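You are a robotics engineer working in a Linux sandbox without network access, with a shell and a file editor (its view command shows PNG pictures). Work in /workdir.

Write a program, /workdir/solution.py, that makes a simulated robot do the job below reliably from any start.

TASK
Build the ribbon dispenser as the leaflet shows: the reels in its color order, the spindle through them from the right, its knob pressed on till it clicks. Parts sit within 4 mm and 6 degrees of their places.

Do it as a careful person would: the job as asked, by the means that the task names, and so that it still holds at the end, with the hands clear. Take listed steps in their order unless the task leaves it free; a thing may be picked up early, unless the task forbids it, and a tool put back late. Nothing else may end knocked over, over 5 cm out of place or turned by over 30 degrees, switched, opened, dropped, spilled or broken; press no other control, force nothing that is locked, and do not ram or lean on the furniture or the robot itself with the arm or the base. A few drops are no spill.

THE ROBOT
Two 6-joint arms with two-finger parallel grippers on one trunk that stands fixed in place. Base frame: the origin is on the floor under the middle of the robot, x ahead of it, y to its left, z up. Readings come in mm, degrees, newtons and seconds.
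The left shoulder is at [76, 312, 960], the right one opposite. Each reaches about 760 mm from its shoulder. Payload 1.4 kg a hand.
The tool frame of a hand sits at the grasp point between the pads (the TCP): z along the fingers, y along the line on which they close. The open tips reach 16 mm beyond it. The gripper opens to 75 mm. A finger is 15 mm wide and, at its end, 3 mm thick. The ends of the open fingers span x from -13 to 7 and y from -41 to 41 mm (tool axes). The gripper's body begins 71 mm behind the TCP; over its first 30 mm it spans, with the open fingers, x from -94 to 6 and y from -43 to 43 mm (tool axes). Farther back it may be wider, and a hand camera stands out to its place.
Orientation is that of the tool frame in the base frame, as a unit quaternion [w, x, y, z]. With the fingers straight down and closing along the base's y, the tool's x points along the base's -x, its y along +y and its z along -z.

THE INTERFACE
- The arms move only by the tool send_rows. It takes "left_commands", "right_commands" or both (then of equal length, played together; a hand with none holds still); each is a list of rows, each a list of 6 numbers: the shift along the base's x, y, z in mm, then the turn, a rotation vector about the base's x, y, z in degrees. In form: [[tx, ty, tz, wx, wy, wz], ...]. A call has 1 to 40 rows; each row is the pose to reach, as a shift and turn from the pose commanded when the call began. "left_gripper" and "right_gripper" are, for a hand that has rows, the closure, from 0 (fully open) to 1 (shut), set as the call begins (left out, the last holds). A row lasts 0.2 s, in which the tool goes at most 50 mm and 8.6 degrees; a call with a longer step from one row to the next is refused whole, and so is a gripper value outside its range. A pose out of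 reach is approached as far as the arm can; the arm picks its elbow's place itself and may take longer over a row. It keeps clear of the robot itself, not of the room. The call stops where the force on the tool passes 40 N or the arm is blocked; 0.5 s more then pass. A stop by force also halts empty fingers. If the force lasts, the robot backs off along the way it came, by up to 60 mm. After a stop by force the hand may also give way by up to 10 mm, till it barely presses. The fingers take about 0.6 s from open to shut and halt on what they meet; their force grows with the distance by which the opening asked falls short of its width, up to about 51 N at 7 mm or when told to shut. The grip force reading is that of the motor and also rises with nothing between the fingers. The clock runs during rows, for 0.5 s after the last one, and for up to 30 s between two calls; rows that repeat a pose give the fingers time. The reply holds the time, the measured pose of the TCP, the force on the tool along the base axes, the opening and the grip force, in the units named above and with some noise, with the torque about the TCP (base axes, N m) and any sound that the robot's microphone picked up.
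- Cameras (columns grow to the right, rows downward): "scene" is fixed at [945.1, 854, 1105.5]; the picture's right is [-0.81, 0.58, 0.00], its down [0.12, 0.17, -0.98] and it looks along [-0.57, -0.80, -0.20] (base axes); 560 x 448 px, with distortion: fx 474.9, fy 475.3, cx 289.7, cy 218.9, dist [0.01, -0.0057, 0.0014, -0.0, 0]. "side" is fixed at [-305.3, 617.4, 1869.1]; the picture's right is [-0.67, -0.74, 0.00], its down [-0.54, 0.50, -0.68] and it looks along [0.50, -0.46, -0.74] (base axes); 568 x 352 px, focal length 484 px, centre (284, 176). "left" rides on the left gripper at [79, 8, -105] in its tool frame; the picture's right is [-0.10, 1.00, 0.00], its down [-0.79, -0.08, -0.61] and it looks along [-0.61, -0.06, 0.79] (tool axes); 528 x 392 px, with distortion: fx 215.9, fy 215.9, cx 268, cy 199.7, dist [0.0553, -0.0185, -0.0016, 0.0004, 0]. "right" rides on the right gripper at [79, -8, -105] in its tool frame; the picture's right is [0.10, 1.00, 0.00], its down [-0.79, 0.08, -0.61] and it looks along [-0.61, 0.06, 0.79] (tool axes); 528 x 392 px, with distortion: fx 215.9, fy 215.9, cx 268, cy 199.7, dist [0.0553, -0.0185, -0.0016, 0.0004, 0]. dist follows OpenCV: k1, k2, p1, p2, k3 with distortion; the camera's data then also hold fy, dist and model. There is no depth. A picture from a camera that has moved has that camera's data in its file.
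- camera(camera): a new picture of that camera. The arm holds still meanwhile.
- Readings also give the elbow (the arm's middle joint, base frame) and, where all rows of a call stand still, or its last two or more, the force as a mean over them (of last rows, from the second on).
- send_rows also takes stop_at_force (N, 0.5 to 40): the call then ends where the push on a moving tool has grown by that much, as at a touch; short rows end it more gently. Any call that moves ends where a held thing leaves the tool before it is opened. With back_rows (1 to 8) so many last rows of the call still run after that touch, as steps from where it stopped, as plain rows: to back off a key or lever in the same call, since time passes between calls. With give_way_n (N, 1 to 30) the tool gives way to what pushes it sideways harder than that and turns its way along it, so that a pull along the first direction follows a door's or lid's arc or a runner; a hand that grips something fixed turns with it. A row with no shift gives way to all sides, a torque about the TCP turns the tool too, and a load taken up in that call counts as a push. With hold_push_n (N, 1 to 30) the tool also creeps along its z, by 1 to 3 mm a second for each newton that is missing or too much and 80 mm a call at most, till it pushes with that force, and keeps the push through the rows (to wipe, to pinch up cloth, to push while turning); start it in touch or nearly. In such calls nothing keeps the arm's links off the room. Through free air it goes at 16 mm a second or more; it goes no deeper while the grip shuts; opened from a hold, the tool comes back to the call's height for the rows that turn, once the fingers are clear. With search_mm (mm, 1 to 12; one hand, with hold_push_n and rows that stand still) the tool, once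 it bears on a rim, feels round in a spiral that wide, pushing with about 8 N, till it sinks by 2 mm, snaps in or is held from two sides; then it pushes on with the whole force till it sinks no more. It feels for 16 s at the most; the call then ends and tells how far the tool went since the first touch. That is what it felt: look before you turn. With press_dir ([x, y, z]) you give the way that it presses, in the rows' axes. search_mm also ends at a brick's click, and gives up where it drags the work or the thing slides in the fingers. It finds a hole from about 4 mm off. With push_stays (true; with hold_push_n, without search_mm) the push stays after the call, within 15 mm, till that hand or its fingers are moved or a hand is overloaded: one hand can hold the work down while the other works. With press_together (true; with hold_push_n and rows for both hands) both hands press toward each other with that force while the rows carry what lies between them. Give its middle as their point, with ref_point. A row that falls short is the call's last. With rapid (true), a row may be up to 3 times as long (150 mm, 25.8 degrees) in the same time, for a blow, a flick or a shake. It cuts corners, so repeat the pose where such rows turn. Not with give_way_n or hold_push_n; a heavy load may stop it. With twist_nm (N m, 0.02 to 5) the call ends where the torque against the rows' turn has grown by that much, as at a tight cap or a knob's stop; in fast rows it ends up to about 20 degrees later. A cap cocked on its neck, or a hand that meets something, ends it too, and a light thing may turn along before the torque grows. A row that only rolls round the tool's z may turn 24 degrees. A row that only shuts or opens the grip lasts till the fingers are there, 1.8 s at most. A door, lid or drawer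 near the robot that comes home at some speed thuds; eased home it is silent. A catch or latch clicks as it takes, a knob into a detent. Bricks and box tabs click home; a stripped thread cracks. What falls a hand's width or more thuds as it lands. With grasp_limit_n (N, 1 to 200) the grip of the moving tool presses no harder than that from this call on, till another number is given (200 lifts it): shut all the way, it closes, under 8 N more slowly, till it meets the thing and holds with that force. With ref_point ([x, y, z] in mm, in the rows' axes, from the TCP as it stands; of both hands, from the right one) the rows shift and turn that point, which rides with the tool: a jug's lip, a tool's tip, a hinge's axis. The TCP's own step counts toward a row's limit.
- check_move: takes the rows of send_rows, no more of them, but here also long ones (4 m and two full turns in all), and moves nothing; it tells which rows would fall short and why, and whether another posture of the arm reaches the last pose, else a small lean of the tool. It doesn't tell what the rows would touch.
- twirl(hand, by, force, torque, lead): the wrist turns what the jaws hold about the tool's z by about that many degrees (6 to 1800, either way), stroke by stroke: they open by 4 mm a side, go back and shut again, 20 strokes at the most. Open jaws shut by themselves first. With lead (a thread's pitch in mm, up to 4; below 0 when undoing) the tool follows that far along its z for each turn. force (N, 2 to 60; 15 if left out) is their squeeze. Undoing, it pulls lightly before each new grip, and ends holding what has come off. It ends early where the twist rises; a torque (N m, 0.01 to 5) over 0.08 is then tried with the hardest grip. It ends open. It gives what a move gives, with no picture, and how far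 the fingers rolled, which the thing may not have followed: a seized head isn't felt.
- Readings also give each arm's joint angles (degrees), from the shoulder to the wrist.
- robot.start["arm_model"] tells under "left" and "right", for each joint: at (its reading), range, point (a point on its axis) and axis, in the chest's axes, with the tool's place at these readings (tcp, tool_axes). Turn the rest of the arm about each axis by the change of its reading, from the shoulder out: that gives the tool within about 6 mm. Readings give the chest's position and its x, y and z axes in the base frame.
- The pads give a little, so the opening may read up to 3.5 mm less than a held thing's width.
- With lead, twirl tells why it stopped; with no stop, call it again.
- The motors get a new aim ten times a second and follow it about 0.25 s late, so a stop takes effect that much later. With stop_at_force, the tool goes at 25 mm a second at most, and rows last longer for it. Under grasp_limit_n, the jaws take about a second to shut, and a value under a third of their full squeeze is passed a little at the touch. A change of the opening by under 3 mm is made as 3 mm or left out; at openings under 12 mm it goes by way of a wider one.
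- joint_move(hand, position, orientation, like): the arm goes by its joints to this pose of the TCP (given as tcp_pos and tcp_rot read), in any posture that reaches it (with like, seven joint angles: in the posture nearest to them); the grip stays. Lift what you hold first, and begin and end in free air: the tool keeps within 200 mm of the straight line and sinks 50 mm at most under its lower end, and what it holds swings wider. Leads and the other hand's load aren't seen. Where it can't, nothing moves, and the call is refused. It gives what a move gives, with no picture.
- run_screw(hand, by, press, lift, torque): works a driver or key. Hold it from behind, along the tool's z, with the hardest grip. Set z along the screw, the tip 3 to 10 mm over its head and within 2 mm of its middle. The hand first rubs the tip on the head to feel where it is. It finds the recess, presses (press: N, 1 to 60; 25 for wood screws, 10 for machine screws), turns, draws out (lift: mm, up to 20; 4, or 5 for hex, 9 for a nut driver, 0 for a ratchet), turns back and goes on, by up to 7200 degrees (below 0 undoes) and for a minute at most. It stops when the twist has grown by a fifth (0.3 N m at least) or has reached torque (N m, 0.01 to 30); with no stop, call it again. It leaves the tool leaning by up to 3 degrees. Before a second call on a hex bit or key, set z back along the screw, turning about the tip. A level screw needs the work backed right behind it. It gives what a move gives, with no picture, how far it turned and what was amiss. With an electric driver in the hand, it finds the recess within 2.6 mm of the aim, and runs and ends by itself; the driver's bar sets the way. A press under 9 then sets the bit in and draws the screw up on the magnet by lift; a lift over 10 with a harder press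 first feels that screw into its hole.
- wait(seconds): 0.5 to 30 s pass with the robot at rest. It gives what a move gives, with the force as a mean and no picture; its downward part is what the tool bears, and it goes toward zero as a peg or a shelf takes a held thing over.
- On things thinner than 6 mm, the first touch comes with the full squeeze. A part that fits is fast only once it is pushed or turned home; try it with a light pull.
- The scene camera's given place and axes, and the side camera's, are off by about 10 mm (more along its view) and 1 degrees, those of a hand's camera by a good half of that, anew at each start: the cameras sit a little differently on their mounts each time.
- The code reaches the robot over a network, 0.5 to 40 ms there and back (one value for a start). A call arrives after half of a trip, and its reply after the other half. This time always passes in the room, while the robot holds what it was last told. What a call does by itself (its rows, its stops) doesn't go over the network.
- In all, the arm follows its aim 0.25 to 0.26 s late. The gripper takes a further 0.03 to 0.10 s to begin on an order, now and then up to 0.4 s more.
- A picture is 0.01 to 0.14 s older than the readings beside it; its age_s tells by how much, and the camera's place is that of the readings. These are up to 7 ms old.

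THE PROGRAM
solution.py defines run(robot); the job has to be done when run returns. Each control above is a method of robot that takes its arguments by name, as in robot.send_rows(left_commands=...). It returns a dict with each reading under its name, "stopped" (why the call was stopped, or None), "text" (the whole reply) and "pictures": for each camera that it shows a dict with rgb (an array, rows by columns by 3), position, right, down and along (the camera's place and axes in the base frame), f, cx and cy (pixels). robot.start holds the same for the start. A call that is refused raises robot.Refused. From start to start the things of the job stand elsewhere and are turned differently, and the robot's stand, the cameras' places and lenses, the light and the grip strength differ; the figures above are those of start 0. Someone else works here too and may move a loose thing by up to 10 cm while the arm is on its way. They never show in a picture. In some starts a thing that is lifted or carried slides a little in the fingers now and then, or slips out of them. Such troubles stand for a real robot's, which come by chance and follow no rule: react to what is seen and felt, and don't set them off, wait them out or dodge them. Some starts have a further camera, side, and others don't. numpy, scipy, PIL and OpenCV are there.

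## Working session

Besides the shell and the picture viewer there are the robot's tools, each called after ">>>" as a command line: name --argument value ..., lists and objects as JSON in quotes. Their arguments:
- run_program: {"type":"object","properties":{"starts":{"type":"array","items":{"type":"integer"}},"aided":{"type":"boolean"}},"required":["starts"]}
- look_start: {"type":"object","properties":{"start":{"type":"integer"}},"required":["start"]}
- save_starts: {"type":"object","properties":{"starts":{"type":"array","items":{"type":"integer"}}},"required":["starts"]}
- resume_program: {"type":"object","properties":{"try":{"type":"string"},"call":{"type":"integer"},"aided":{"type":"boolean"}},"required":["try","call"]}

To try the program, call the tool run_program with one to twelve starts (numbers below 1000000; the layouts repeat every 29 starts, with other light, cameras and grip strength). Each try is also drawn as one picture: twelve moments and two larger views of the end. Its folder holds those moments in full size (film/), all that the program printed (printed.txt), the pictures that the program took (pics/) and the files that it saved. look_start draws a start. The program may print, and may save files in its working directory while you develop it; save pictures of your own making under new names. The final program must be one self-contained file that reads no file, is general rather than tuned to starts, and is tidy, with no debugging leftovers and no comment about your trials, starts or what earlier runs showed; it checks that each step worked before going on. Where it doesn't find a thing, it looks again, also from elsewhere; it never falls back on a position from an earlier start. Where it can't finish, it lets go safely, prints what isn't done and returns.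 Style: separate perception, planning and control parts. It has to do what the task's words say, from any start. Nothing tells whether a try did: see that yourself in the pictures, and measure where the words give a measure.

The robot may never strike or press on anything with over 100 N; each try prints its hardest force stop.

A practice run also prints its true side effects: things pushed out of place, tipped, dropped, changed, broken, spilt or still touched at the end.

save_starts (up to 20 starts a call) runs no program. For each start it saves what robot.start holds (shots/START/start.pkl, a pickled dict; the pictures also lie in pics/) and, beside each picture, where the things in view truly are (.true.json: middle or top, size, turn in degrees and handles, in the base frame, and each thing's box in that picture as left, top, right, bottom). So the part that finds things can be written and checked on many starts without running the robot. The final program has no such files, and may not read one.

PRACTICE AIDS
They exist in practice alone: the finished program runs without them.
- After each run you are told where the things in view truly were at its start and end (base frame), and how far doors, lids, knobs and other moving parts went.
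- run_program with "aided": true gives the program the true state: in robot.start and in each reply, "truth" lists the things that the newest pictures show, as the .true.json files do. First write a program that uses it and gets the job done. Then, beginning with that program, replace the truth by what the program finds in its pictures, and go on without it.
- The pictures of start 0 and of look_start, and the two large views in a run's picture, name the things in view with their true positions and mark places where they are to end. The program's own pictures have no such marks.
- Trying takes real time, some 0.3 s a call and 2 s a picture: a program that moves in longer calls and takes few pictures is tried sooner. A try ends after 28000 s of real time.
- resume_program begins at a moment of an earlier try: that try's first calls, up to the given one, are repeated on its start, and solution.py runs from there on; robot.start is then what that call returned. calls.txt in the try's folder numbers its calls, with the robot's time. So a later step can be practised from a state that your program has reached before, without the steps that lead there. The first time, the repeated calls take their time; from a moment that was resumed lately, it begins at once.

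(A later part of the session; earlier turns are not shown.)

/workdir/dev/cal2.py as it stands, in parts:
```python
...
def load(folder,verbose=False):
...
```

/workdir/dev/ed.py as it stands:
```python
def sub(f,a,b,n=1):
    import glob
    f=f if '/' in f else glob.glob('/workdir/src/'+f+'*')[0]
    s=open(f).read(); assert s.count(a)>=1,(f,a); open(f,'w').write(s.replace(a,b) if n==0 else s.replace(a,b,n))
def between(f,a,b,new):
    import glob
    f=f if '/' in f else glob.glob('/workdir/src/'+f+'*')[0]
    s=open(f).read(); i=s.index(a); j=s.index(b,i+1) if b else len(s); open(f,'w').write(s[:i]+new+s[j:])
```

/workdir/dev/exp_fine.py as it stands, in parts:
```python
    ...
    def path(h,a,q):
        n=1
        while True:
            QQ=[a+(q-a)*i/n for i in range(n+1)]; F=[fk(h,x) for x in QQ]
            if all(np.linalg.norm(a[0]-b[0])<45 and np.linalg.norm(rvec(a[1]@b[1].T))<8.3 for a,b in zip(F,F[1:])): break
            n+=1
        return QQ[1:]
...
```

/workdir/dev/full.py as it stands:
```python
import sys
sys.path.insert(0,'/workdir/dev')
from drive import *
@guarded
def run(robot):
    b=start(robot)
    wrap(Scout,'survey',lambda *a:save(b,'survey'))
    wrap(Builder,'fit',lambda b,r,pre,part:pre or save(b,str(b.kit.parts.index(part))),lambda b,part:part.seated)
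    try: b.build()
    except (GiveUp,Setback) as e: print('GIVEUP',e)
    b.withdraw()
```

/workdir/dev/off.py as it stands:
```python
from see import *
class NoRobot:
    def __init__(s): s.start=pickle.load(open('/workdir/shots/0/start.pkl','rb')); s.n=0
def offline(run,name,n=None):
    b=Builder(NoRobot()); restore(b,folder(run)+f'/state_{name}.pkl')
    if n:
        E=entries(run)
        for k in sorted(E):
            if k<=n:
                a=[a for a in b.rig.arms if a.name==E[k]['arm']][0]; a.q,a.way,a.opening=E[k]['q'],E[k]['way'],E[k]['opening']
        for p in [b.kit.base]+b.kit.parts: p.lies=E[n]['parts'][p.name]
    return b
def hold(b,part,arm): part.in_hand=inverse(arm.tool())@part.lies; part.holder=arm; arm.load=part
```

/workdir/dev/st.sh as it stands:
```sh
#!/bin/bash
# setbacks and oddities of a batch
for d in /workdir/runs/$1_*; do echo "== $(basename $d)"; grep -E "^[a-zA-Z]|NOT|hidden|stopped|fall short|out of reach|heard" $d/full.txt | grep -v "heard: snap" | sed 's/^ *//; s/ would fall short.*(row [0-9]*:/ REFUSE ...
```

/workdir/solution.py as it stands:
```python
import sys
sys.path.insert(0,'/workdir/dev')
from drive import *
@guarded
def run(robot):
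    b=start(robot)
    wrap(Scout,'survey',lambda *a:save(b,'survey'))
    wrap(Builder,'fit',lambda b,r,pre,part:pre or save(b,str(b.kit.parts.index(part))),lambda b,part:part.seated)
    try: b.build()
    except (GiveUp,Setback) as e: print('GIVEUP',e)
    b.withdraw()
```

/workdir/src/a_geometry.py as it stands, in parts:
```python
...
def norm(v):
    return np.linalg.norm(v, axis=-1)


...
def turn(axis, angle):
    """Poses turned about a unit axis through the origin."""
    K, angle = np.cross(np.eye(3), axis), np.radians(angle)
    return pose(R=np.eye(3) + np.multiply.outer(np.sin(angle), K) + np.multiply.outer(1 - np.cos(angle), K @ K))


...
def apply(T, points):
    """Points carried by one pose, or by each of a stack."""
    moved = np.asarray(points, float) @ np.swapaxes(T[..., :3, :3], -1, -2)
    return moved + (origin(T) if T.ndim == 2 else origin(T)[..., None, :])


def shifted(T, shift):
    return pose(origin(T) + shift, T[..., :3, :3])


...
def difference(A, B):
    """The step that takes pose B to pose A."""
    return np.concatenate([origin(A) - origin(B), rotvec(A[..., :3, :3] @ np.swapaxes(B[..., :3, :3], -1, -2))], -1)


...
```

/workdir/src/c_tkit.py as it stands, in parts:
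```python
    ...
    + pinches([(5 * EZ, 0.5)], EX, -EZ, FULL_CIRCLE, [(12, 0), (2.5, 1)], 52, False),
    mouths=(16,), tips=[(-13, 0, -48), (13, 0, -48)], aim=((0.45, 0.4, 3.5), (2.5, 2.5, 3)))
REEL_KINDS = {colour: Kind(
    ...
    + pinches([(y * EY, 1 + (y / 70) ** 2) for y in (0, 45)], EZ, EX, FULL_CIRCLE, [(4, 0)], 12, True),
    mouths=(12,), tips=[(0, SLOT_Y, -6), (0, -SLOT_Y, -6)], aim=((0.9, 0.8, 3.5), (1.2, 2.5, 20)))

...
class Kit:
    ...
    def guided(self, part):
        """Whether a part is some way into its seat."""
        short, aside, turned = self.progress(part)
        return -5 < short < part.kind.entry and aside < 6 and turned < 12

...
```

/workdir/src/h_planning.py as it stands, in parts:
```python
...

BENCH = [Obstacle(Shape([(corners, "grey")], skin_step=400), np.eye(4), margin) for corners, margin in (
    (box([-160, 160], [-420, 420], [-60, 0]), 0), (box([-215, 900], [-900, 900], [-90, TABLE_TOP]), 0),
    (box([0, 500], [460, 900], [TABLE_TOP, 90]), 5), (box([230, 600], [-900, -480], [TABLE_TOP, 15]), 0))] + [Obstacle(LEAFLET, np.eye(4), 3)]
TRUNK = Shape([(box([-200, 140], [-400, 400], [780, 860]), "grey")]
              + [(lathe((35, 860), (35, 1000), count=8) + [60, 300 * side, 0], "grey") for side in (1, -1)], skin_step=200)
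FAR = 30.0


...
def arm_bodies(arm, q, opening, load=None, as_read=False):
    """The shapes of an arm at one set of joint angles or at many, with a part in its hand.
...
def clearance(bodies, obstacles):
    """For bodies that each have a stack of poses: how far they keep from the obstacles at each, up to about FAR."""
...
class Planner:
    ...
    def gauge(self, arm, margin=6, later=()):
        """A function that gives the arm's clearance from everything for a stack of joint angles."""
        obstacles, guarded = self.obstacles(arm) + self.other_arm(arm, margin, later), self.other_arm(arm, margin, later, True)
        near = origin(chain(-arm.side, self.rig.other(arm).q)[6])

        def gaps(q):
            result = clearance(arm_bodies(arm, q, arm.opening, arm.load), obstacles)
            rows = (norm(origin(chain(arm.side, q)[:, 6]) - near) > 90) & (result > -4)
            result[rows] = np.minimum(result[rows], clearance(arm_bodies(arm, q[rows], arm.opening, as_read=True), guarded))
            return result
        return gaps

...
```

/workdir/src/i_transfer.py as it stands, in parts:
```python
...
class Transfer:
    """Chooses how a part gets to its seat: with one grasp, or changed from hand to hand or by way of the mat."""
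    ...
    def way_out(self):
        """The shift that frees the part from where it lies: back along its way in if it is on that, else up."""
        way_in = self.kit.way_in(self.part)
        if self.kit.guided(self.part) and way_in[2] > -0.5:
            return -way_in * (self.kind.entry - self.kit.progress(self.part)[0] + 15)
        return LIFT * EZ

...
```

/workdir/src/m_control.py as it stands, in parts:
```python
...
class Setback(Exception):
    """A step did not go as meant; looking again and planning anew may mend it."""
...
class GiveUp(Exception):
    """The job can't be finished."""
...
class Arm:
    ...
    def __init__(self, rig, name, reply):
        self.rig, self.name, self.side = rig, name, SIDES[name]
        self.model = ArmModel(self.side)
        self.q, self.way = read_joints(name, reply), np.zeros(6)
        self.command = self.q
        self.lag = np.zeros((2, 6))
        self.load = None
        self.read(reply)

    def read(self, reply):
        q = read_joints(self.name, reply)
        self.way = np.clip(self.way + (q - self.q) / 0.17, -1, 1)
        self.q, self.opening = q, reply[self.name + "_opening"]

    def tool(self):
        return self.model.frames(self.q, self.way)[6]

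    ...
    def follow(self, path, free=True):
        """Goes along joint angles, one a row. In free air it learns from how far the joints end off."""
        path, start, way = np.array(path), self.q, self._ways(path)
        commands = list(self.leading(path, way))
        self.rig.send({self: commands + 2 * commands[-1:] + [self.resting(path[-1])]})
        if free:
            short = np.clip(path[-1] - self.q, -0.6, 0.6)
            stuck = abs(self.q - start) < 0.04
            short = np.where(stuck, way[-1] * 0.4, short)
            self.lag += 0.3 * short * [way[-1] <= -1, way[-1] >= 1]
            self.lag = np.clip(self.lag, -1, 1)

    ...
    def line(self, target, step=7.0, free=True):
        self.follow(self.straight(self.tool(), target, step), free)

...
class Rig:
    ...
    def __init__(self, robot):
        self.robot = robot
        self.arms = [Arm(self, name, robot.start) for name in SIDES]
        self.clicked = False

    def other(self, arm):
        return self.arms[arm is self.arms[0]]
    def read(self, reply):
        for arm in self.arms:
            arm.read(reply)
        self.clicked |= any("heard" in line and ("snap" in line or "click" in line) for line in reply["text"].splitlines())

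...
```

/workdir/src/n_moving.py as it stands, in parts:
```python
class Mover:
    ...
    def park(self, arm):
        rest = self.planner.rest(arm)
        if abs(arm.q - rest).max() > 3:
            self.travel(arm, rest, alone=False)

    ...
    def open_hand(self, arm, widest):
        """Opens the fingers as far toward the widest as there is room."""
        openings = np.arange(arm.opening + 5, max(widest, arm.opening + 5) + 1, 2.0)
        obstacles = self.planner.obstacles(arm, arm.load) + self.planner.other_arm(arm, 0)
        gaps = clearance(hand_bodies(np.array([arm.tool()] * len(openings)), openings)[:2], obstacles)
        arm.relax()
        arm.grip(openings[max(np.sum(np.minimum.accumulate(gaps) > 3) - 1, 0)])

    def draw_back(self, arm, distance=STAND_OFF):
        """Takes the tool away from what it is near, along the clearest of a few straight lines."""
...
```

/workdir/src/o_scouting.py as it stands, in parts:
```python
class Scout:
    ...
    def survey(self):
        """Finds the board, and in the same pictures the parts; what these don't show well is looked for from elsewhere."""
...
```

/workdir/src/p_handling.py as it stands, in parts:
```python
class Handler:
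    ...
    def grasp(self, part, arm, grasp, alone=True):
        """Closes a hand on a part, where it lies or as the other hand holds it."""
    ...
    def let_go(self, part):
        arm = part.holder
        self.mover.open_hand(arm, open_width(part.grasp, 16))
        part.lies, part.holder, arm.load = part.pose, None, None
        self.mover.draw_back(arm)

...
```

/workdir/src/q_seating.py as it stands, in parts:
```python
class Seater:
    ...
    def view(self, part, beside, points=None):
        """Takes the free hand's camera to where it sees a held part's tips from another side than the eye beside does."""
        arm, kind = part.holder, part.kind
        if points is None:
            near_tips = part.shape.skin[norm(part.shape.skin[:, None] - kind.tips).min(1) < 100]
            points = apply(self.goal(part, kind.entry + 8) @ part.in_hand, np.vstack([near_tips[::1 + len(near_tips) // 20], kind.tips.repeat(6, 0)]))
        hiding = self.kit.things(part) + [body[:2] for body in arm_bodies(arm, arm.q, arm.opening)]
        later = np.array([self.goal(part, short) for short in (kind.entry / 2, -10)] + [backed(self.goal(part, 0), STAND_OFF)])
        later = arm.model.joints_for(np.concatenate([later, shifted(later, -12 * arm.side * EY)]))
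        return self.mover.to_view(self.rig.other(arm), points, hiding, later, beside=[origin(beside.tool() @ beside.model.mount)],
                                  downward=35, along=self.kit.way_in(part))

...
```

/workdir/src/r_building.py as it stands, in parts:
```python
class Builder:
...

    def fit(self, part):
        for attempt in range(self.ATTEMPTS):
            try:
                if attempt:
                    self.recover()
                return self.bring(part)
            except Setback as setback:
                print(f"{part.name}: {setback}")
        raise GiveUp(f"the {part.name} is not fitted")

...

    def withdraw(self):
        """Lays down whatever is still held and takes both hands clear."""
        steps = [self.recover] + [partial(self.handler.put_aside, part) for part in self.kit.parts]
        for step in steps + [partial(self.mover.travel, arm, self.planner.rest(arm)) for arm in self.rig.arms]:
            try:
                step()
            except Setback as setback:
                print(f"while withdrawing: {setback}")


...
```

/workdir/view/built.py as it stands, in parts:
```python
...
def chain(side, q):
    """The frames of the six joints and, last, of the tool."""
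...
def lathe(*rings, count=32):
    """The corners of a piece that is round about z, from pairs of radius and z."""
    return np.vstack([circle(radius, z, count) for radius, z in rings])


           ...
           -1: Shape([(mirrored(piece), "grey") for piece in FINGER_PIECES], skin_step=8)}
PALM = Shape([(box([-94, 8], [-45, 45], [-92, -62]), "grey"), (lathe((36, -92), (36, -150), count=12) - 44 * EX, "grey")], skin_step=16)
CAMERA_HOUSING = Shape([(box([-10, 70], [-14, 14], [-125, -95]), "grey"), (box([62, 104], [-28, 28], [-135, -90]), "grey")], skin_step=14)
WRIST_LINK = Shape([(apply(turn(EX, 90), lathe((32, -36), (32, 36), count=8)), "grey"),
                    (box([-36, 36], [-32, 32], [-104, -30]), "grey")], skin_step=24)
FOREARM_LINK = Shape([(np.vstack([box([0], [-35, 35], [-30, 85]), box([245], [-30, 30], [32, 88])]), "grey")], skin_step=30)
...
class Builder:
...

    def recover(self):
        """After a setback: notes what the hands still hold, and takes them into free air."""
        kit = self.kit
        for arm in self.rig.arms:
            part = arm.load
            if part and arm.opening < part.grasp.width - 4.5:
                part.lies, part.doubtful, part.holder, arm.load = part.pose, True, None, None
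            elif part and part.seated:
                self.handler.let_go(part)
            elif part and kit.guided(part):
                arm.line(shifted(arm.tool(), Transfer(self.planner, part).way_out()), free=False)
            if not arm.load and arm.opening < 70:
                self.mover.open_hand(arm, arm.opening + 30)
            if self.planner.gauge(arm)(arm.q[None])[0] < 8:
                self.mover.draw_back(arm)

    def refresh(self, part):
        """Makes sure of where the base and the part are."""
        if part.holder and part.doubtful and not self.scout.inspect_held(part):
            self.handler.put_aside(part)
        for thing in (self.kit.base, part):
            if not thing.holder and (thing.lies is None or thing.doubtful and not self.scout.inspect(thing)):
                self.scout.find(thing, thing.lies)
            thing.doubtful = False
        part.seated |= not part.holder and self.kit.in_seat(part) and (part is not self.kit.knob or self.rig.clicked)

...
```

View /workdir/view/a.png

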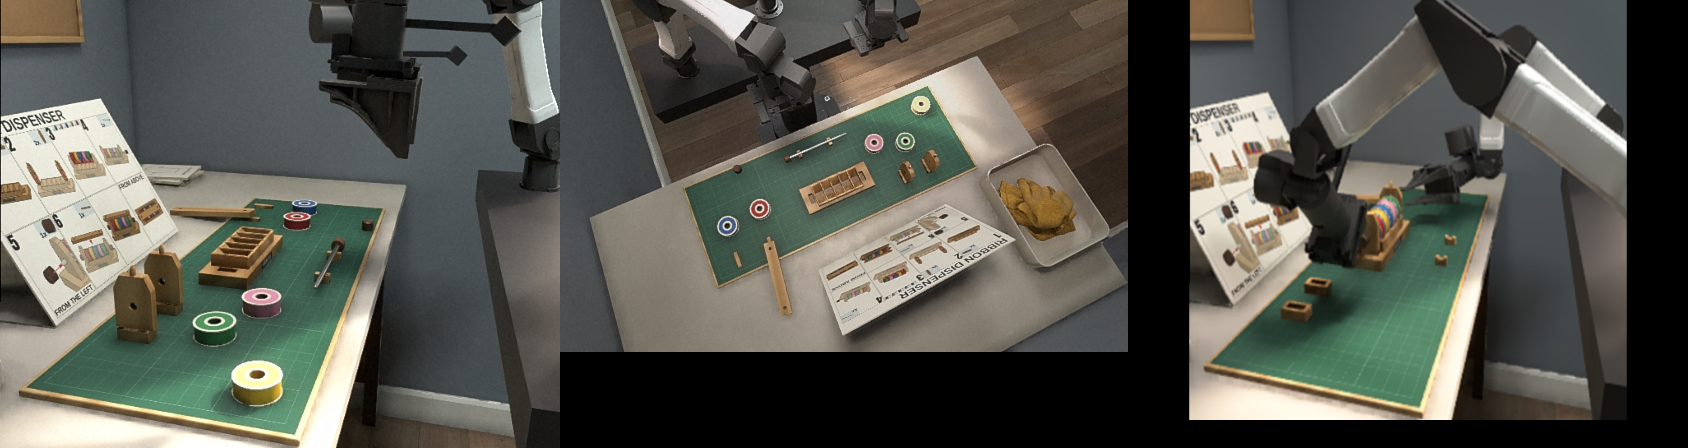

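```bash
cd /workdir; cat dev/ed.py; cat > dev/t.py <<'E'
from ed import *
sub('c_shapes','''(lathe((36, -92), (36, -150), count=12) - 44 * EX, "grey")]''','''(lathe((36, -92), (33, -195), count=12) - 44 * EX, "grey")]''')
sub('c_shapes','''                    (box([-36, 36], [-32, 32], [-104, -30]), "grey")], skin_step=24)''','''                    (box([-36, 50], [-32, 32], [-104, -30]), "grey"),
                    (apply(turn(EY, 90), lathe((31, 30), (31, 93), count=12)) - WRIST * EZ, "grey")], skin_step=20)''')
sub('h_','''(box([230, 600], [-900, -480], [TABLE_TOP, 15]), 0))] + [Obstacle(LEAFLET, np.eye(4), 3)]''','''(box([230, 600], [-900, -480], [TABLE_TOP, 15]), 0),
    (box([-900, 900], [-900, -660], [-90, 900]), 0))] + [Obstacle(LEAFLET, np.eye(4), 3)]''')
sub('h_','''BENCH = [Obstacle''','''# The board, the table, the things that stand beside the board, the wall on the right and the leaflet.
BENCH = [Obstacle''')
sub('h_','''FAR = 30.0
''','''FAR, SLIDE = 30.0, 12.0
''')
sub('h_','''        """A function that gives the arm's clearance from everything for a stack of joint angles."""''','''        """A function that gives the arm's clearance from everything for a stack of joint angles. A held part may have slid down."""''')
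sub('h_','''            result = clearance(arm_bodies(arm, q, arm.opening, arm.load), obstacles)
''','''            bodies = arm_bodies(arm, q, arm.opening, arm.load)
            bodies += [bodies[-1]._replace(pose=shifted(bodies[-1].pose, -SLIDE * EZ))] if arm.load else []
            result = clearance(bodies, obstacles)
''')
sub('c_tkit','''    mouths=(16,), tips=''','''    mouths=(16,), lead=45, tips=''')
sub('c_tkit','''    mouths=(12,), tips=''','''    mouths=(12,), lead=35, tips=''')
sub('q_','''for short in (kind.entry / 2, -10)] +''','''for short in (kind.entry + kind.lead + 10, kind.entry / 2, -10)] +''')
sub('q_','''-12 * arm.side * EY''','''-15 * arm.side * EY''')
sub('m_','''        if free:
            short = np.clip''','''        if free:
            miss = difference(chain(self.side, path[-1])[6], chain(self.side, self.q)[6])
            self.snagged = self.rig.leant or norm(miss[:3]) > 12 and norm(miss[3:]) > 3
            if self.snagged:
                raise Setback(f"the {self.name} arm has met something")
            short = np.clip''')
sub('m_','''        self.load = None
        self.read(reply)''','''        self.load, self.snagged = None, False
        self.read(reply)''')
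sub('m_','''        self.clicked = False

''','''        self.clicked = self.leant = False

''')
sub('m_','''        self.clicked |= any(''','''        self.leant = "leant" in reply["text"]
        self.clicked |= any(''')
between('r_','    def recover(self):','    def refresh(self','''    def disengage(self, arm):
        """Notes what a hand still holds, and takes it into free air."""
        kit, part = self.kit, arm.load
        if part and arm.opening < part.grasp.width - 4.5:
            part.lies, part.doubtful, part.holder, arm.load = part.pose, True, None, None
        elif part and part.seated:
            self.handler.let_go(part)
        elif part and kit.guided(part):
            arm.line(shifted(arm.tool(), Transfer(self.planner, part).way_out()), free=False)
        if not arm.load and arm.opening < 70:
            self.mover.open_hand(arm, arm.opening + 30)
        if arm.snagged or self.planner.gauge(arm)(arm.q[None])[0] < 8:
            for thing in [kit.base] + [arm.load] * bool(arm.load):
                thing.doubtful |= arm.snagged
            arm.snagged = False
            self.mover.draw_back(arm)

    def recover(self):
        """After a setback: takes both hands into free air, and an empty one out of the way of one that holds a part."""
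        first, second = sorted(self.rig.arms, key=lambda arm: bool(arm.load) and not arm.load.seated)
        try:
            self.disengage(first)
            if second.load and not first.load:
                with suppress(Setback):
                    self.mover.park(first)
        finally:
            self.disengage(second)

''')
E
python3 dev/t.py; sed -i 's/|out of reach|heard"/|out of reach|heard|leant"/' dev/st.sh; cat src/i_transfer.py
```

```text
def sub(f,a,b,n=1):
    import glob
    f=f if '/' in f else glob.glob('/workdir/src/'+f+'*')[0]
    s=open(f).read(); assert s.count(a)>=1,(f,a); open(f,'w').write(s.replace(a,b) if n==0 else s.replace(a,b,n))
def between(f,a,b,new):
    import glob
    f=f if '/' in f else glob.glob('/workdir/src/'+f+'*')[0]
    s=open(f).read(); i=s.index(a); j=s.index(b,i+1) if b else len(s); open(f,'w').write(s[:i]+new+s[j:])
# An arm with one of its grasps on a part, and what it costs to come by it or to finish with it.
Hold = namedtuple("Hold", "arm grasp cost")

# A change of hold: who takes the part, with the part at which pose, in the air or from the mat.
Change = namedtuple("Change", "taker station in_air")

STAND_OFF = 45.0
LIFT = 30.0


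def open_width(grasp, spare=22):
    return min(grasp.width + spare, 75)


def lowest_point(tools, opening):
    return np.min([apply(T, shape.corners)[..., 2].min(1) - margin for shape, T, margin in hand_bodies(tools, opening)], 0)


class Transfer:
    """Chooses how a part gets to its seat: with one grasp, or changed from hand to hand or by way of the mat."""

    def __init__(self, planner, part):
        self.planner, self.part, self.kind, self.kit = planner, part, part.kind, planner.kit
        self.arms = planner.rig.arms
        self.obstacles = {arm: planner.obstacles(arm, part) for arm in self.arms}
        self.grasps = [grasp._replace(tool=alike @ grasp.tool) for grasp in self.kind.grasps for alike in self.kind.symmetries]

    def _strain(self, arm, ways, openings, wanted=6.0, keep=None):
        """What it costs an arm to pass through each row of tool poses, for nearness to its joints' ends and to things."""
        cost = shortfall(arm.model.room(ways).min(1), 1.5, 11) + shortfall(origin(ways[:, 0] @ arm.model.mount)[:, 2], 10, 60)
        rows = np.argsort(cost)[:min(np.isfinite(cost).sum(), keep or len(cost))]
        cost[np.setdiff1d(np.arange(len(cost)), rows)] = np.inf
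        for step in range(ways.shape[1]):
            rows = rows[np.isfinite(cost[rows])]
            bodies = arm_bodies(arm, arm.model.joints_for(ways[rows, step]), openings[rows])
            cost[rows] += shortfall(clearance(bodies, self.obstacles[arm]), 0.5, wanted) / (1 + step)
        return cost

    def present_hold(self):
        return Hold(self.part.holder, self.part.grasp._replace(tool=inverse(self.part.in_hand)), 0)

    def _take_cost(self, arm, tools, grasps):
        ways = np.stack([tools, backed(tools, STAND_OFF), shifted(tools, self.way_out())], 1)
        return self._strain(arm, ways, np.array([open_width(grasp) for grasp in grasps]))

    def way_out(self):
        """The shift that frees the part from where it lies: back along its way in if it is on that, else up."""
        way_in = self.kit.way_in(self.part)
        if self.kit.guided(self.part) and way_in[2] > -0.5:
            return -way_in * (self.kind.entry - self.kit.progress(self.part)[0] + 15)
        return LIFT * EZ

    def seat_way(self, tools):
        """For poses of the tool with the part at home: those, and the poses on the way in and after letting go."""
        way_in = self.kit.way_in(self.part)
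        return np.stack([tools, shifted(tools, -way_in * (self.kind.entry + self.kind.lead)), shifted(tools, -way_in * self.kind.entry / 2),
                         backed(tools, 30)], -3)

    def _seat_cost(self, arm, tools, grasps):
        return self._strain(arm, self.seat_way(tools), np.array([grasp.width + 4 for grasp in grasps]))

    def _holds(self, T, cost_of, grasps):
        """Each arm's best holds on the part at a pose, one for each grasp whatever the part's symmetry."""
        holds, count = [], len(self.kind.symmetries)
        grasps = [grasp._replace(tool=alike @ grasp.tool) for grasp in grasps for alike in self.kind.symmetries]
        for arm in self.arms:
            costs = cost_of(arm, T @ np.array([grasp.tool for grasp in grasps]), grasps) + [grasp.cost for grasp in grasps]
            best = costs.reshape(-1, count).argmin(1) + np.arange(0, len(grasps), count)
            holds += [Hold(arm, grasps[k], costs[k]) for k in best if np.isfinite(costs[k])]
        return holds

    def _alike(self, holds):
        """The best of the holds that only the part's symmetry tells apart."""
        best = {}
        for hold in sorted(holds, key=lambda hold: hold.cost):
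            best.setdefault((hold.arm, self._family(hold.grasp)), hold)
        return list(best.values())

    def _family(self, grasp):
        return min(tuple(np.round(T[:3].ravel(), 1) + 0.0) for T in self.kind.symmetries @ grasp.tool)

    def _spread(self, holds):
        return [hold._replace(grasp=hold.grasp._replace(tool=T)) for hold in holds for T in self.kind.symmetries @ hold.grasp.tool]

    def seat_for(self):
        """The best pose of the tool with the held part at home, and its cost."""
        arm, grasp, _ = self.present_hold()
        tools = self.kit.home(self.part) @ self.kind.symmetries @ grasp.tool
        costs = self._seat_cost(arm, tools, [grasp] * len(tools))
        return tools[np.argmin(costs)], costs.min()

    def hold_in_seat(self, arm):
        """The best grasp for one arm on the part where it lies, without taking it away."""
        tools = self.part.lies @ np.array([grasp.tool for grasp in self.grasps])
        costs = self._strain(arm, np.stack([tools, backed(tools, STAND_OFF)], 1), np.array([open_width(grasp) for grasp in self.grasps]))
        costs += [grasp.cost for grasp in self.grasps] + 2 * (1 - tools[:, :3, 2] @ self.part.lies[:3, 2])
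        if not np.isfinite(costs).any():
            raise Setback(f"the {self.part.name} can't be held in its seat")
        return self.grasps[np.argmin(costs)]

    def _air_stations(self, count=1500):
        """Poses of the part at which it may change hands, low over the mat, and their costs."""
        random = self.planner.random
        places = apply(self.arms[0].model.stand, random.uniform([340, -130, 749 + 95], [470, 130, 749 + 200], (count, 3)))
        places[:, 0] = np.clip(places[:, 0], -100, 20)
        poses = pose(places, Rotation.random(count, rng=random).as_matrix())
        return poses, places[:, 2] / 200 + 6 * (self.kind is KNOB_KIND)

    def _mat_stations(self, rests, grasp):
        """Poses in which the part may be laid on a free piece of the mat, with this grasp uppermost, and their costs."""
        rests = np.array([min(rest @ self.kind.symmetries, key=lambda T: (T @ grasp.tool)[2, 2]) for rest in rests])
        places = np.mgrid[-100:101:40, -320:321:40, 0:1].reshape(3, -1).T
        poses = (shifted(turn(EZ, np.arange(0, 360, 20.0))[:, None], places).reshape(-1, 1, 4, 4) @ rests).reshape(-1, 4, 4)
        poses = poses[(abs(apply(poses, self.kind.shape.corners[::5])[..., :2]) < MAT_HALF - 15).all((1, 2))]
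        poses = poses[self.planner.random.permutation(len(poses))[:1500]]
        bench = {id(obstacle) for obstacle in BENCH}
        gaps = clearance([Obstacle(self.kind.shape, poses, 0)], [o for o in self.obstacles[self.arms[0]] if id(o) not in bench])
        may_roll = self.kind.round & (abs(poses[:, 2, 2]) < 0.5)
        return poses[gaps > 15], (shortfall(gaps, 15, FAR) / 3 + 2.5 + 3 * may_roll)[gaps > 15]

    def spot_aside(self, hold):
        """Where the part can be let go of on the mat from this hold, or as near over it as the fingers allow."""
        arm, opening, (stations, costs) = hold.arm, open_width(hold.grasp, 16), self._mat_stations(self.kind.rests, hold.grasp)
        tools = stations @ hold.grasp.tool
        raised = np.maximum(2 - lowest_point(tools, opening), 0)
        tools = shifted(tools, np.outer(raised, EZ))
        ways = np.stack([tools, backed(tools, STAND_OFF), shifted(tools, LIFT * EZ)], 1)
        costs = costs + raised / 2 + shortfall(arm.model.room(ways).min(1), 5, 16)
        rows = np.argsort(costs)[:40]
        costs = costs[rows] + self._strain(arm, ways[rows], np.full(len(rows), opening))
        if not np.isfinite(costs).any():
            raise Setback(f"no place is found to lay the {self.part.name} down")
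        return tools[rows[np.argmin(costs)]] @ inverse(hold.grasp.tool)

    def _reach(self, holds, stations, air):
        """What each hold costs at each station as far as the joints and the mat tell."""
        table = np.zeros((len(holds), len(stations)))
        for k, hold in enumerate(holds):
            tools = stations @ hold.grasp.tool
            table[k] = shortfall(hold.arm.model.room(tools), 5, 16)
            lowest = lowest_point(tools, hold.grasp.width + 10)
            table[k] += shortfall(lowest, 15, 35) if air else shortfall(lowest, 0.5, 4)
            table[k] += np.maximum((tools @ hold.arm.model.mount)[:, 2, 2] + 0.6, 0) * 2
        return table

    def _hands_apart(self, giver, takers):
        """What it costs to have one hand on the part while each of some others comes for it, or the first draws back."""
        tools = np.array([taker.grasp.tool for taker in takers])
        openings = np.array([open_width(taker.grasp) for taker in takers])
        held = hand_bodies(giver.grasp.tool, giver.grasp.width) + hand_bodies(backed(giver.grasp.tool, 10), open_width(giver.grasp, 14))[:2]
        gaps = clearance(hand_bodies(tools, openings), held)
        near = gaps > 0
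        gaps[near] = np.minimum(gaps[near], clearance(hand_bodies(tools[near], np.array([t.grasp.width for t in takers])[near])[:2], held))
        return shortfall(gaps, 3, 18)

    def _station_cost(self, giver, taker, station, air):
        """The full cost of one change of hold."""
        give, take = station @ giver.grasp.tool, station @ taker.grasp.tool
        raised = give if air else shifted(give, LIFT * EZ)
        cost = self._strain(giver.arm, np.array([[give, backed(give, STAND_OFF), raised]]), np.array([open_width(giver.grasp, 14)]), 20 if air else 6)
        raised = take if air else shifted(take, LIFT * EZ)
        cost += self._strain(taker.arm, np.array([[take, backed(take, STAND_OFF), raised]]), np.array([open_width(taker.grasp)]), 20 if air else 6)
        if air and np.isfinite(cost[0]):
            standing = arm_bodies(giver.arm, giver.arm.model.joints_for(give), giver.grasp.width)
            coming = arm_bodies(taker.arm, taker.arm.model.joints_for(np.array([take, backed(take, STAND_OFF)])), open_width(taker.grasp))
            cost += shortfall(clearance(coming[2:], standing[2:]).min(), 12, FAR)
            cost += shortfall(clearance([Obstacle(self.kind.shape, station[None], 0)], self.obstacles[giver.arm]), 15, FAR)
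        return cost[0]

    def _changes(self, givers, takers):
        """The cheapest changes of hold at first sight, as (cost, giver, taker, station, in the air)."""
        options, rests = [], self.kind.rests[:1] if self.part in self.kit.reels else self.kind.rests
        for air, (stations, costs) in ((True, self._air_stations()), (False, self._mat_stations(rests, givers[0].grasp))):
            give = self._reach(givers, stations, air)
            usable = np.isfinite(give).any(0)
            stations, costs, give = stations[usable], costs[usable], give[:, usable]
            take = self._reach(takers, stations, air) + np.array([taker.cost for taker in takers])[:, None]
            for giver, row in zip(givers, give):
                total = giver.cost + row + costs + take
                if air:
                    rows = [k for k, taker in enumerate(takers) if taker.arm is not giver.arm and np.isfinite(total[k]).any()]
                    apart_cost = np.full(len(takers), np.inf)
                    apart_cost[rows] = self._hands_apart(giver, [takers[k] for k in rows]) if rows else 0
                    total += apart_cost[:, None]
                for k, s in zip(*np.unravel_index(np.argsort(total, axis=None)[:12], total.shape)):
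                    if np.isfinite(total[k, s]):
                        options.append((total[k, s], total[k, s] - row[s] - take[k, s] + takers[k].cost, giver, takers[k], stations[s], air))
        return sorted(options, key=lambda option: option[0])

    def _best_change(self, givers, takers):
        best = (np.inf,)
        for k, (rough, fixed, giver, taker, station, air) in enumerate(self._changes(givers, takers)[:60] if givers and takers else ()):
            if rough < best[0] or k < 8:
                best = min(best, (max(rough, fixed + self._station_cost(giver, taker, station, air)), giver, taker, station, air), key=lambda b: b[0])
        return best

    def plan(self, changes=0):
        """The next hold and the change that follows it, or None to go straight to the seat. The more changes so far, the sooner None."""
        part = self.part
        starts = [self.present_hold()] if part.holder else self._alike(self._holds(part.lies, self._take_cost, self.kind.grasps))
        if not starts:
            raise OutOfReach(f"the {part.name} can't be taken where it lies")
        finals = self._alike(self._holds(self.kit.home(part), self._seat_cost, [grasp for grasp in self.kind.grasps if grasp.final]))
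        if part is self.kit.knob:
            finals = [hold for hold in finals if hold.arm.side > 0]
        seat_costs = {(hold.arm, self._family(hold.grasp)): hold.cost - hold.grasp.cost for hold in finals}
        if part.holder:
            allowed = part.grasp.final and any(hold.arm is part.holder for hold in finals)
            direct = [(self.seat_for()[1] if allowed else np.inf, starts[0])]
        else:
            direct = [(hold.cost + seat_costs.get((hold.arm, self._family(hold.grasp)), np.inf), hold) for hold in starts]
        cost, hold = min(direct, key=lambda option: option[0])
        if cost < 4.5 + 5 * changes:
            return hold, None
        starts = sorted(starts, key=lambda hold: hold.cost)[:16]
        finals = sorted(finals, key=lambda hold: hold.cost)[:20]
        change = self._best_change(starts, self._spread(finals))
        if np.isfinite(cost) and cost < change[0] + 2:
            return hold, None
        if not np.isfinite(change[0]):
            change = self._best_change(starts, self._spread(self._between(finals)))
        if not np.isfinite(change[0]):
            return starts[0], Change(None, self.spot_aside(starts[0]), False)
        return change[1], Change(*change[2:])

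    def _between(self, finals):
        """Holds from which one more change leads to a final one."""
        picks = self.planner.random.permutation(len(self.kind.grasps))[:40]
        holds = [Hold(arm, self.kind.grasps[k], self.kind.grasps[k].cost) for arm in self.arms for k in picks]
        best = {}
        for rough, _, giver, *_ in self._changes(holds, self._spread(finals[:8])):
            best.setdefault(id(giver), giver._replace(cost=rough))
        return list(best.values())[:max(4, 100 // len(self.kind.symmetries))]


# A level push on a part: the part's poses before and after, where it is touched, and the push's direction and length.
Stroke = namedtuple("Stroke", "before after place way length cost")


class Raking(Transfer):
    """Chooses how the shut fingertips push a part that no grasp reaches."""

    STEP, STEPS = 10.0, 7

    def _slid(self, T, point, way):
        """The poses through which the part slides and turns when this point of it is pushed; it pivots about a fixture that it meets."""
        cloud, poses = self.kind.shape.cloud, [T]
        gyration = (norm((apply(T, cloud) - origin(T))[:, :2]) ** 2).mean()

        def gaps(at):
            return np.min([shape.distance(apply(at, cloud) + 4 * EZ, FAR) for shape in FIXTURES], 0)

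        least = min(gaps(T).min() - 0.5, 0)
        for _ in range(self.STEPS):
            lever = np.cross(apply(T, point) - origin(T), way)[2]
            slide = self.STEP / (1 + lever ** 2 / gyration)
            free = nudged(T, np.r_[slide * way, 0, 0, np.degrees(slide * lever / gyration)])
            met = apply(T, cloud)[gaps(free) < least]
            levers = np.cross(apply(T, point) - met, way)[:, 2]
            if not len(met):
                T = free
            elif (levers > 45).all() or (levers < -45).all():
                k = np.argmin(abs(levers))
                T = pose(met[k]) @ turn(EZ, np.degrees(self.STEP / levers[k])) @ pose(-met[k]) @ T
            else:
                break
            poses.append(T)
        return np.array(poses)

    def _strokes(self, T):
        """Pushes on the sides of the part at a pose, each short of a jam, of anything loose and of the table's edges."""
        shape, strokes = self.kind.shape, {}
        points, normals, cloud = apply(T, shape.skin), shape.normal @ T[:3, :3].T, apply(T, shape.cloud)
        things = [Obstacle(other, at, 0) for other, at in self.kit.things(self.part) + [(LEAFLET, np.eye(4))] if other not in FIXTURES]
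        for k in np.flatnonzero(abs(normals[:, 2]) < 0.5):
            way, beside, patch = -unit(normals[k] * [1, 1, 0]), (cloud - points[k]) * [1, 1, 0], tuple(np.r_[shape.skin[k] / 20, shape.normal[k]].round())
            top, across = cloud[norm(beside) < 9, 2].max(), np.cross(beside, way)[:, 2]
            if patch not in strokes and top > 6.5 and min(across.max(), -across.min()) > 10:
                poses = self._slid(T, shape.skin[k], way)
                gaps = clearance([Obstacle(shape, poses, 0)], things)
                inland = ([150, 400] - abs(origin(poses)[:, :2] - [40, 0])).min(1)
                steps = np.cumprod((gaps[1:] > min(gaps[0] - 0.5, 5)) & (inland[1:] > min(inland[0] - 1, 0))).sum()
                cost = max(11.5 - top, 0) / 2 + way[0] * np.sign(points[k, 0]) + self.planner.random.uniform(3, 4)
                place = np.r_[points[k, :2], np.clip(top - 9, 3.5, 10)]
                strokes[patch] = [Stroke(T, poses[n], place, way, n * self.STEP, cost) for n in range(steps, 1, -3)]
        return sum(strokes.values(), [])

    def _pusher(self, stroke):
        """The best way to make a stroke: its cost, the arm, and the tool's poses at both ends."""
        best = (np.inf, None)
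        yaw, tilt, roll, gap = np.array(list(itertools.product((-24, -12, 0, 12, 24), (0, 20, 32, 40, 46, 52), range(-90, 91, 30), (9, 16, 24)))).T
        for arm in self.arms:
            outward = stroke.place - apply(arm.model.stand, [60, 300 * arm.side, 960])
            tools = aimed(0 * EZ, yaw + np.degrees(np.arctan2(outward[1], outward[0])), tilt, roll)
            tips = apply(tools, box([-4, 6], [-3, 3], [16]))
            tools = shifted(tools, stroke.place - np.outer(gap, stroke.way) - np.c_[tips.mean(1)[:, :2], tips[..., 2].min(1)])
            ways, shut = np.stack([tools, shifted(tools, np.outer(gap + stroke.length, stroke.way)), shifted(tools, LIFT * EZ)], 1), 0 * gap
            costs = tilt / 40 + gap / 20 + self._strain(arm, ways, shut, 3)
            rows = np.isfinite(costs)
            costs[rows] += shortfall(clearance(hand_bodies(tools[rows], shut[rows]), [Obstacle(self.kind.shape, stroke.before, 0)]), 1.5, 4)
            best = min(best, (costs.min(), arm, *ways[np.argmin(costs), :2]), key=lambda option: option[0])
        return best

    def plan(self):
        """The first of the fewest strokes after which the part can be taken, with its arm and the tool's poses at both ends."""
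        T, tools = self.part.lies, np.array([grasp.tool for grasp in self.grasps])
        if self.kind.round and abs(T[2, 2]) < 0.5:
            raise Setback(f"the {self.part.name} can't be taken, and would roll away from a push")
        tools = tools[lowest_point(T @ tools, 40) > apply(T, self.kind.shape.corners)[:, 2].min()]

        def onward(start, cost, first):
            for stroke in self._strokes(start):
                remoteness = max(14 - max(arm.model.room(stroke.after @ tools).max() for arm in self.arms), 0)
                yield cost + stroke.cost + remoteness / 20, cost + stroke.cost, stroke, first

        queue, reached, best = list(onward(T, 0, None)), [T], (np.inf, None)
        while queue and len(reached) < 120:
            hope, cost, stroke, first = queue.pop(np.argmin([entry[0] for entry in queue]))
            if hope > best[0] - 4:
                break
            if norm(difference(np.array(reached), stroke.after) * [1, 1, 1, 2, 2, 2]).min() < 12:
                continue
            effort, *push = self._pusher(stroke)
            if effort < 7:
                cost, first = cost + effort / 2, first or (stroke, *push)
                taking = min([1.5 * hold.cost for hold in self._holds(stroke.after, self._take_cost, self.kind.grasps)] + [hope + 30])
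                best = min(best, (cost + taking, first), key=lambda option: option[0])
                reached.append(stroke.after)
                queue += onward(stroke.after, cost, first)
        if best[1] is None:
            raise Setback(f"the {self.part.name} can't be reached")
        return best[1]
```

```bash
cd /workdir; cat > dev/t.py <<'E'
from ed import *
sub('m_','''        self.clicked = self.leant = False
''','''        self.clicked = False
''')
sub('m_','''        self.leant = "leant" in reply["text"]
''','')
sub('m_','self.rig.leant or','self.leant or')
sub('m_','''        self.q, self.opening = q, reply[self.name + "_opening"]
''','''        self.q, self.opening = q, reply[self.name + "_opening"]
        self.leant = any("leant" in line and self.name in line for line in reply["text"].splitlines())
''')
between('r_','    def fit(self, part):','    def withdraw(self','''    def persist(self, name, step):
        """Does a step, anew after each setback."""
        for attempt in range(self.ATTEMPTS):
            try:
                if attempt:
                    self.recover()
                return step()
            except Setback as setback:
                print(f"{name}: {setback}")
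        raise GiveUp(f"too many setbacks with the {name}")

    def fit(self, part):
        self.persist(part.name, partial(self.bring, part))

    def build(self):
        """Posts and reels are looked over before the spindle locks them in, and everything at the end, when only the rail can be reset."""
        kit = self.kit
        self.scout.survey()
        for stage in (kit.posts + kit.reels, kit.parts, [kit.rail]):
            if not all(part.seated for part in stage):
                for part in stage:
                    self.fit(part)
                self.persist("review", self.scout.review)

''')
E
python3 dev/t.py; cat > dev/t.py <<'E'
from off import *
for d in sorted(glob.glob('/workdir/runs/03[5-7]*')):
    M=pickle.load(open(d+'/moves.pkl','rb'))
    out=[]
    for m in M:
        if m['free']:
            s=SIDES[m['name']]; x=difference(chain(s,m['path'][-1])[6],chain(s,m['end'])[6])
            if norm(x[:3])>9 and norm(x[3:])>2.2: out.append('%d:%.0f/%.1f'%(m['n'],norm(x[:3]),norm(x[3:])))
    if out: print(d[-12:],out)
E
python3 dev/t.py; grep -n "def refresh" -A10 src/r_building.py | head -3; cat dev/build.py
```

```text
/036_start10 ['123:13/6.0']
/036_start16 ['52:16/3.5', '57:18/4.5', '58:16/4.6', '59:16/4.8']
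/037_start20 ['92:27/5.8', '98:21/5.4', '99:21/5.2', '100:20/5.0', '101:17/4.2', '102:14/3.3', '103:13/3.2', '104:12/2.4', '105:11/3.0', '106:11/2.8', '107:10/2.7', '108:10/2.7']
64:    def refresh(self, part):
65-        """Makes sure of where the base and the part are."""
66-        if part.holder and part.doubtful and not self.scout.inspect_held(part):
"""Concatenates src/ into the self-contained program."""
import glob,sys
DOC='''"""Builds the ribbon dispenser: posts, reels, spindle, knob and top rail, in the leaflet's order.

The hand cameras find their own true place from the cutting mat's grid, which also teaches a model of
each arm's errors. Parts are found, and followed in the hand, by fitting their shapes to the pictures.
The file runs from geometry over perception and planning to control and the steps of the job.
"""
'''
parts=[open(f).read().strip('\n') for f in sorted(glob.glob('/workdir/src/*.py'))]
out=DOC+'\n'+'\n\n\n'.join(parts)+'\n'
open(sys.argv[1] if len(sys.argv)>1 else '/workdir/solution.py','w').write(out); print(len(out.splitlines()),'lines')
```

```bash
cd /workdir; cp dev/full.py solution.py; python3 -c "
import sys; sys.path.insert(0,'dev'); import drive; print('ok')"
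```

```text
ok
```

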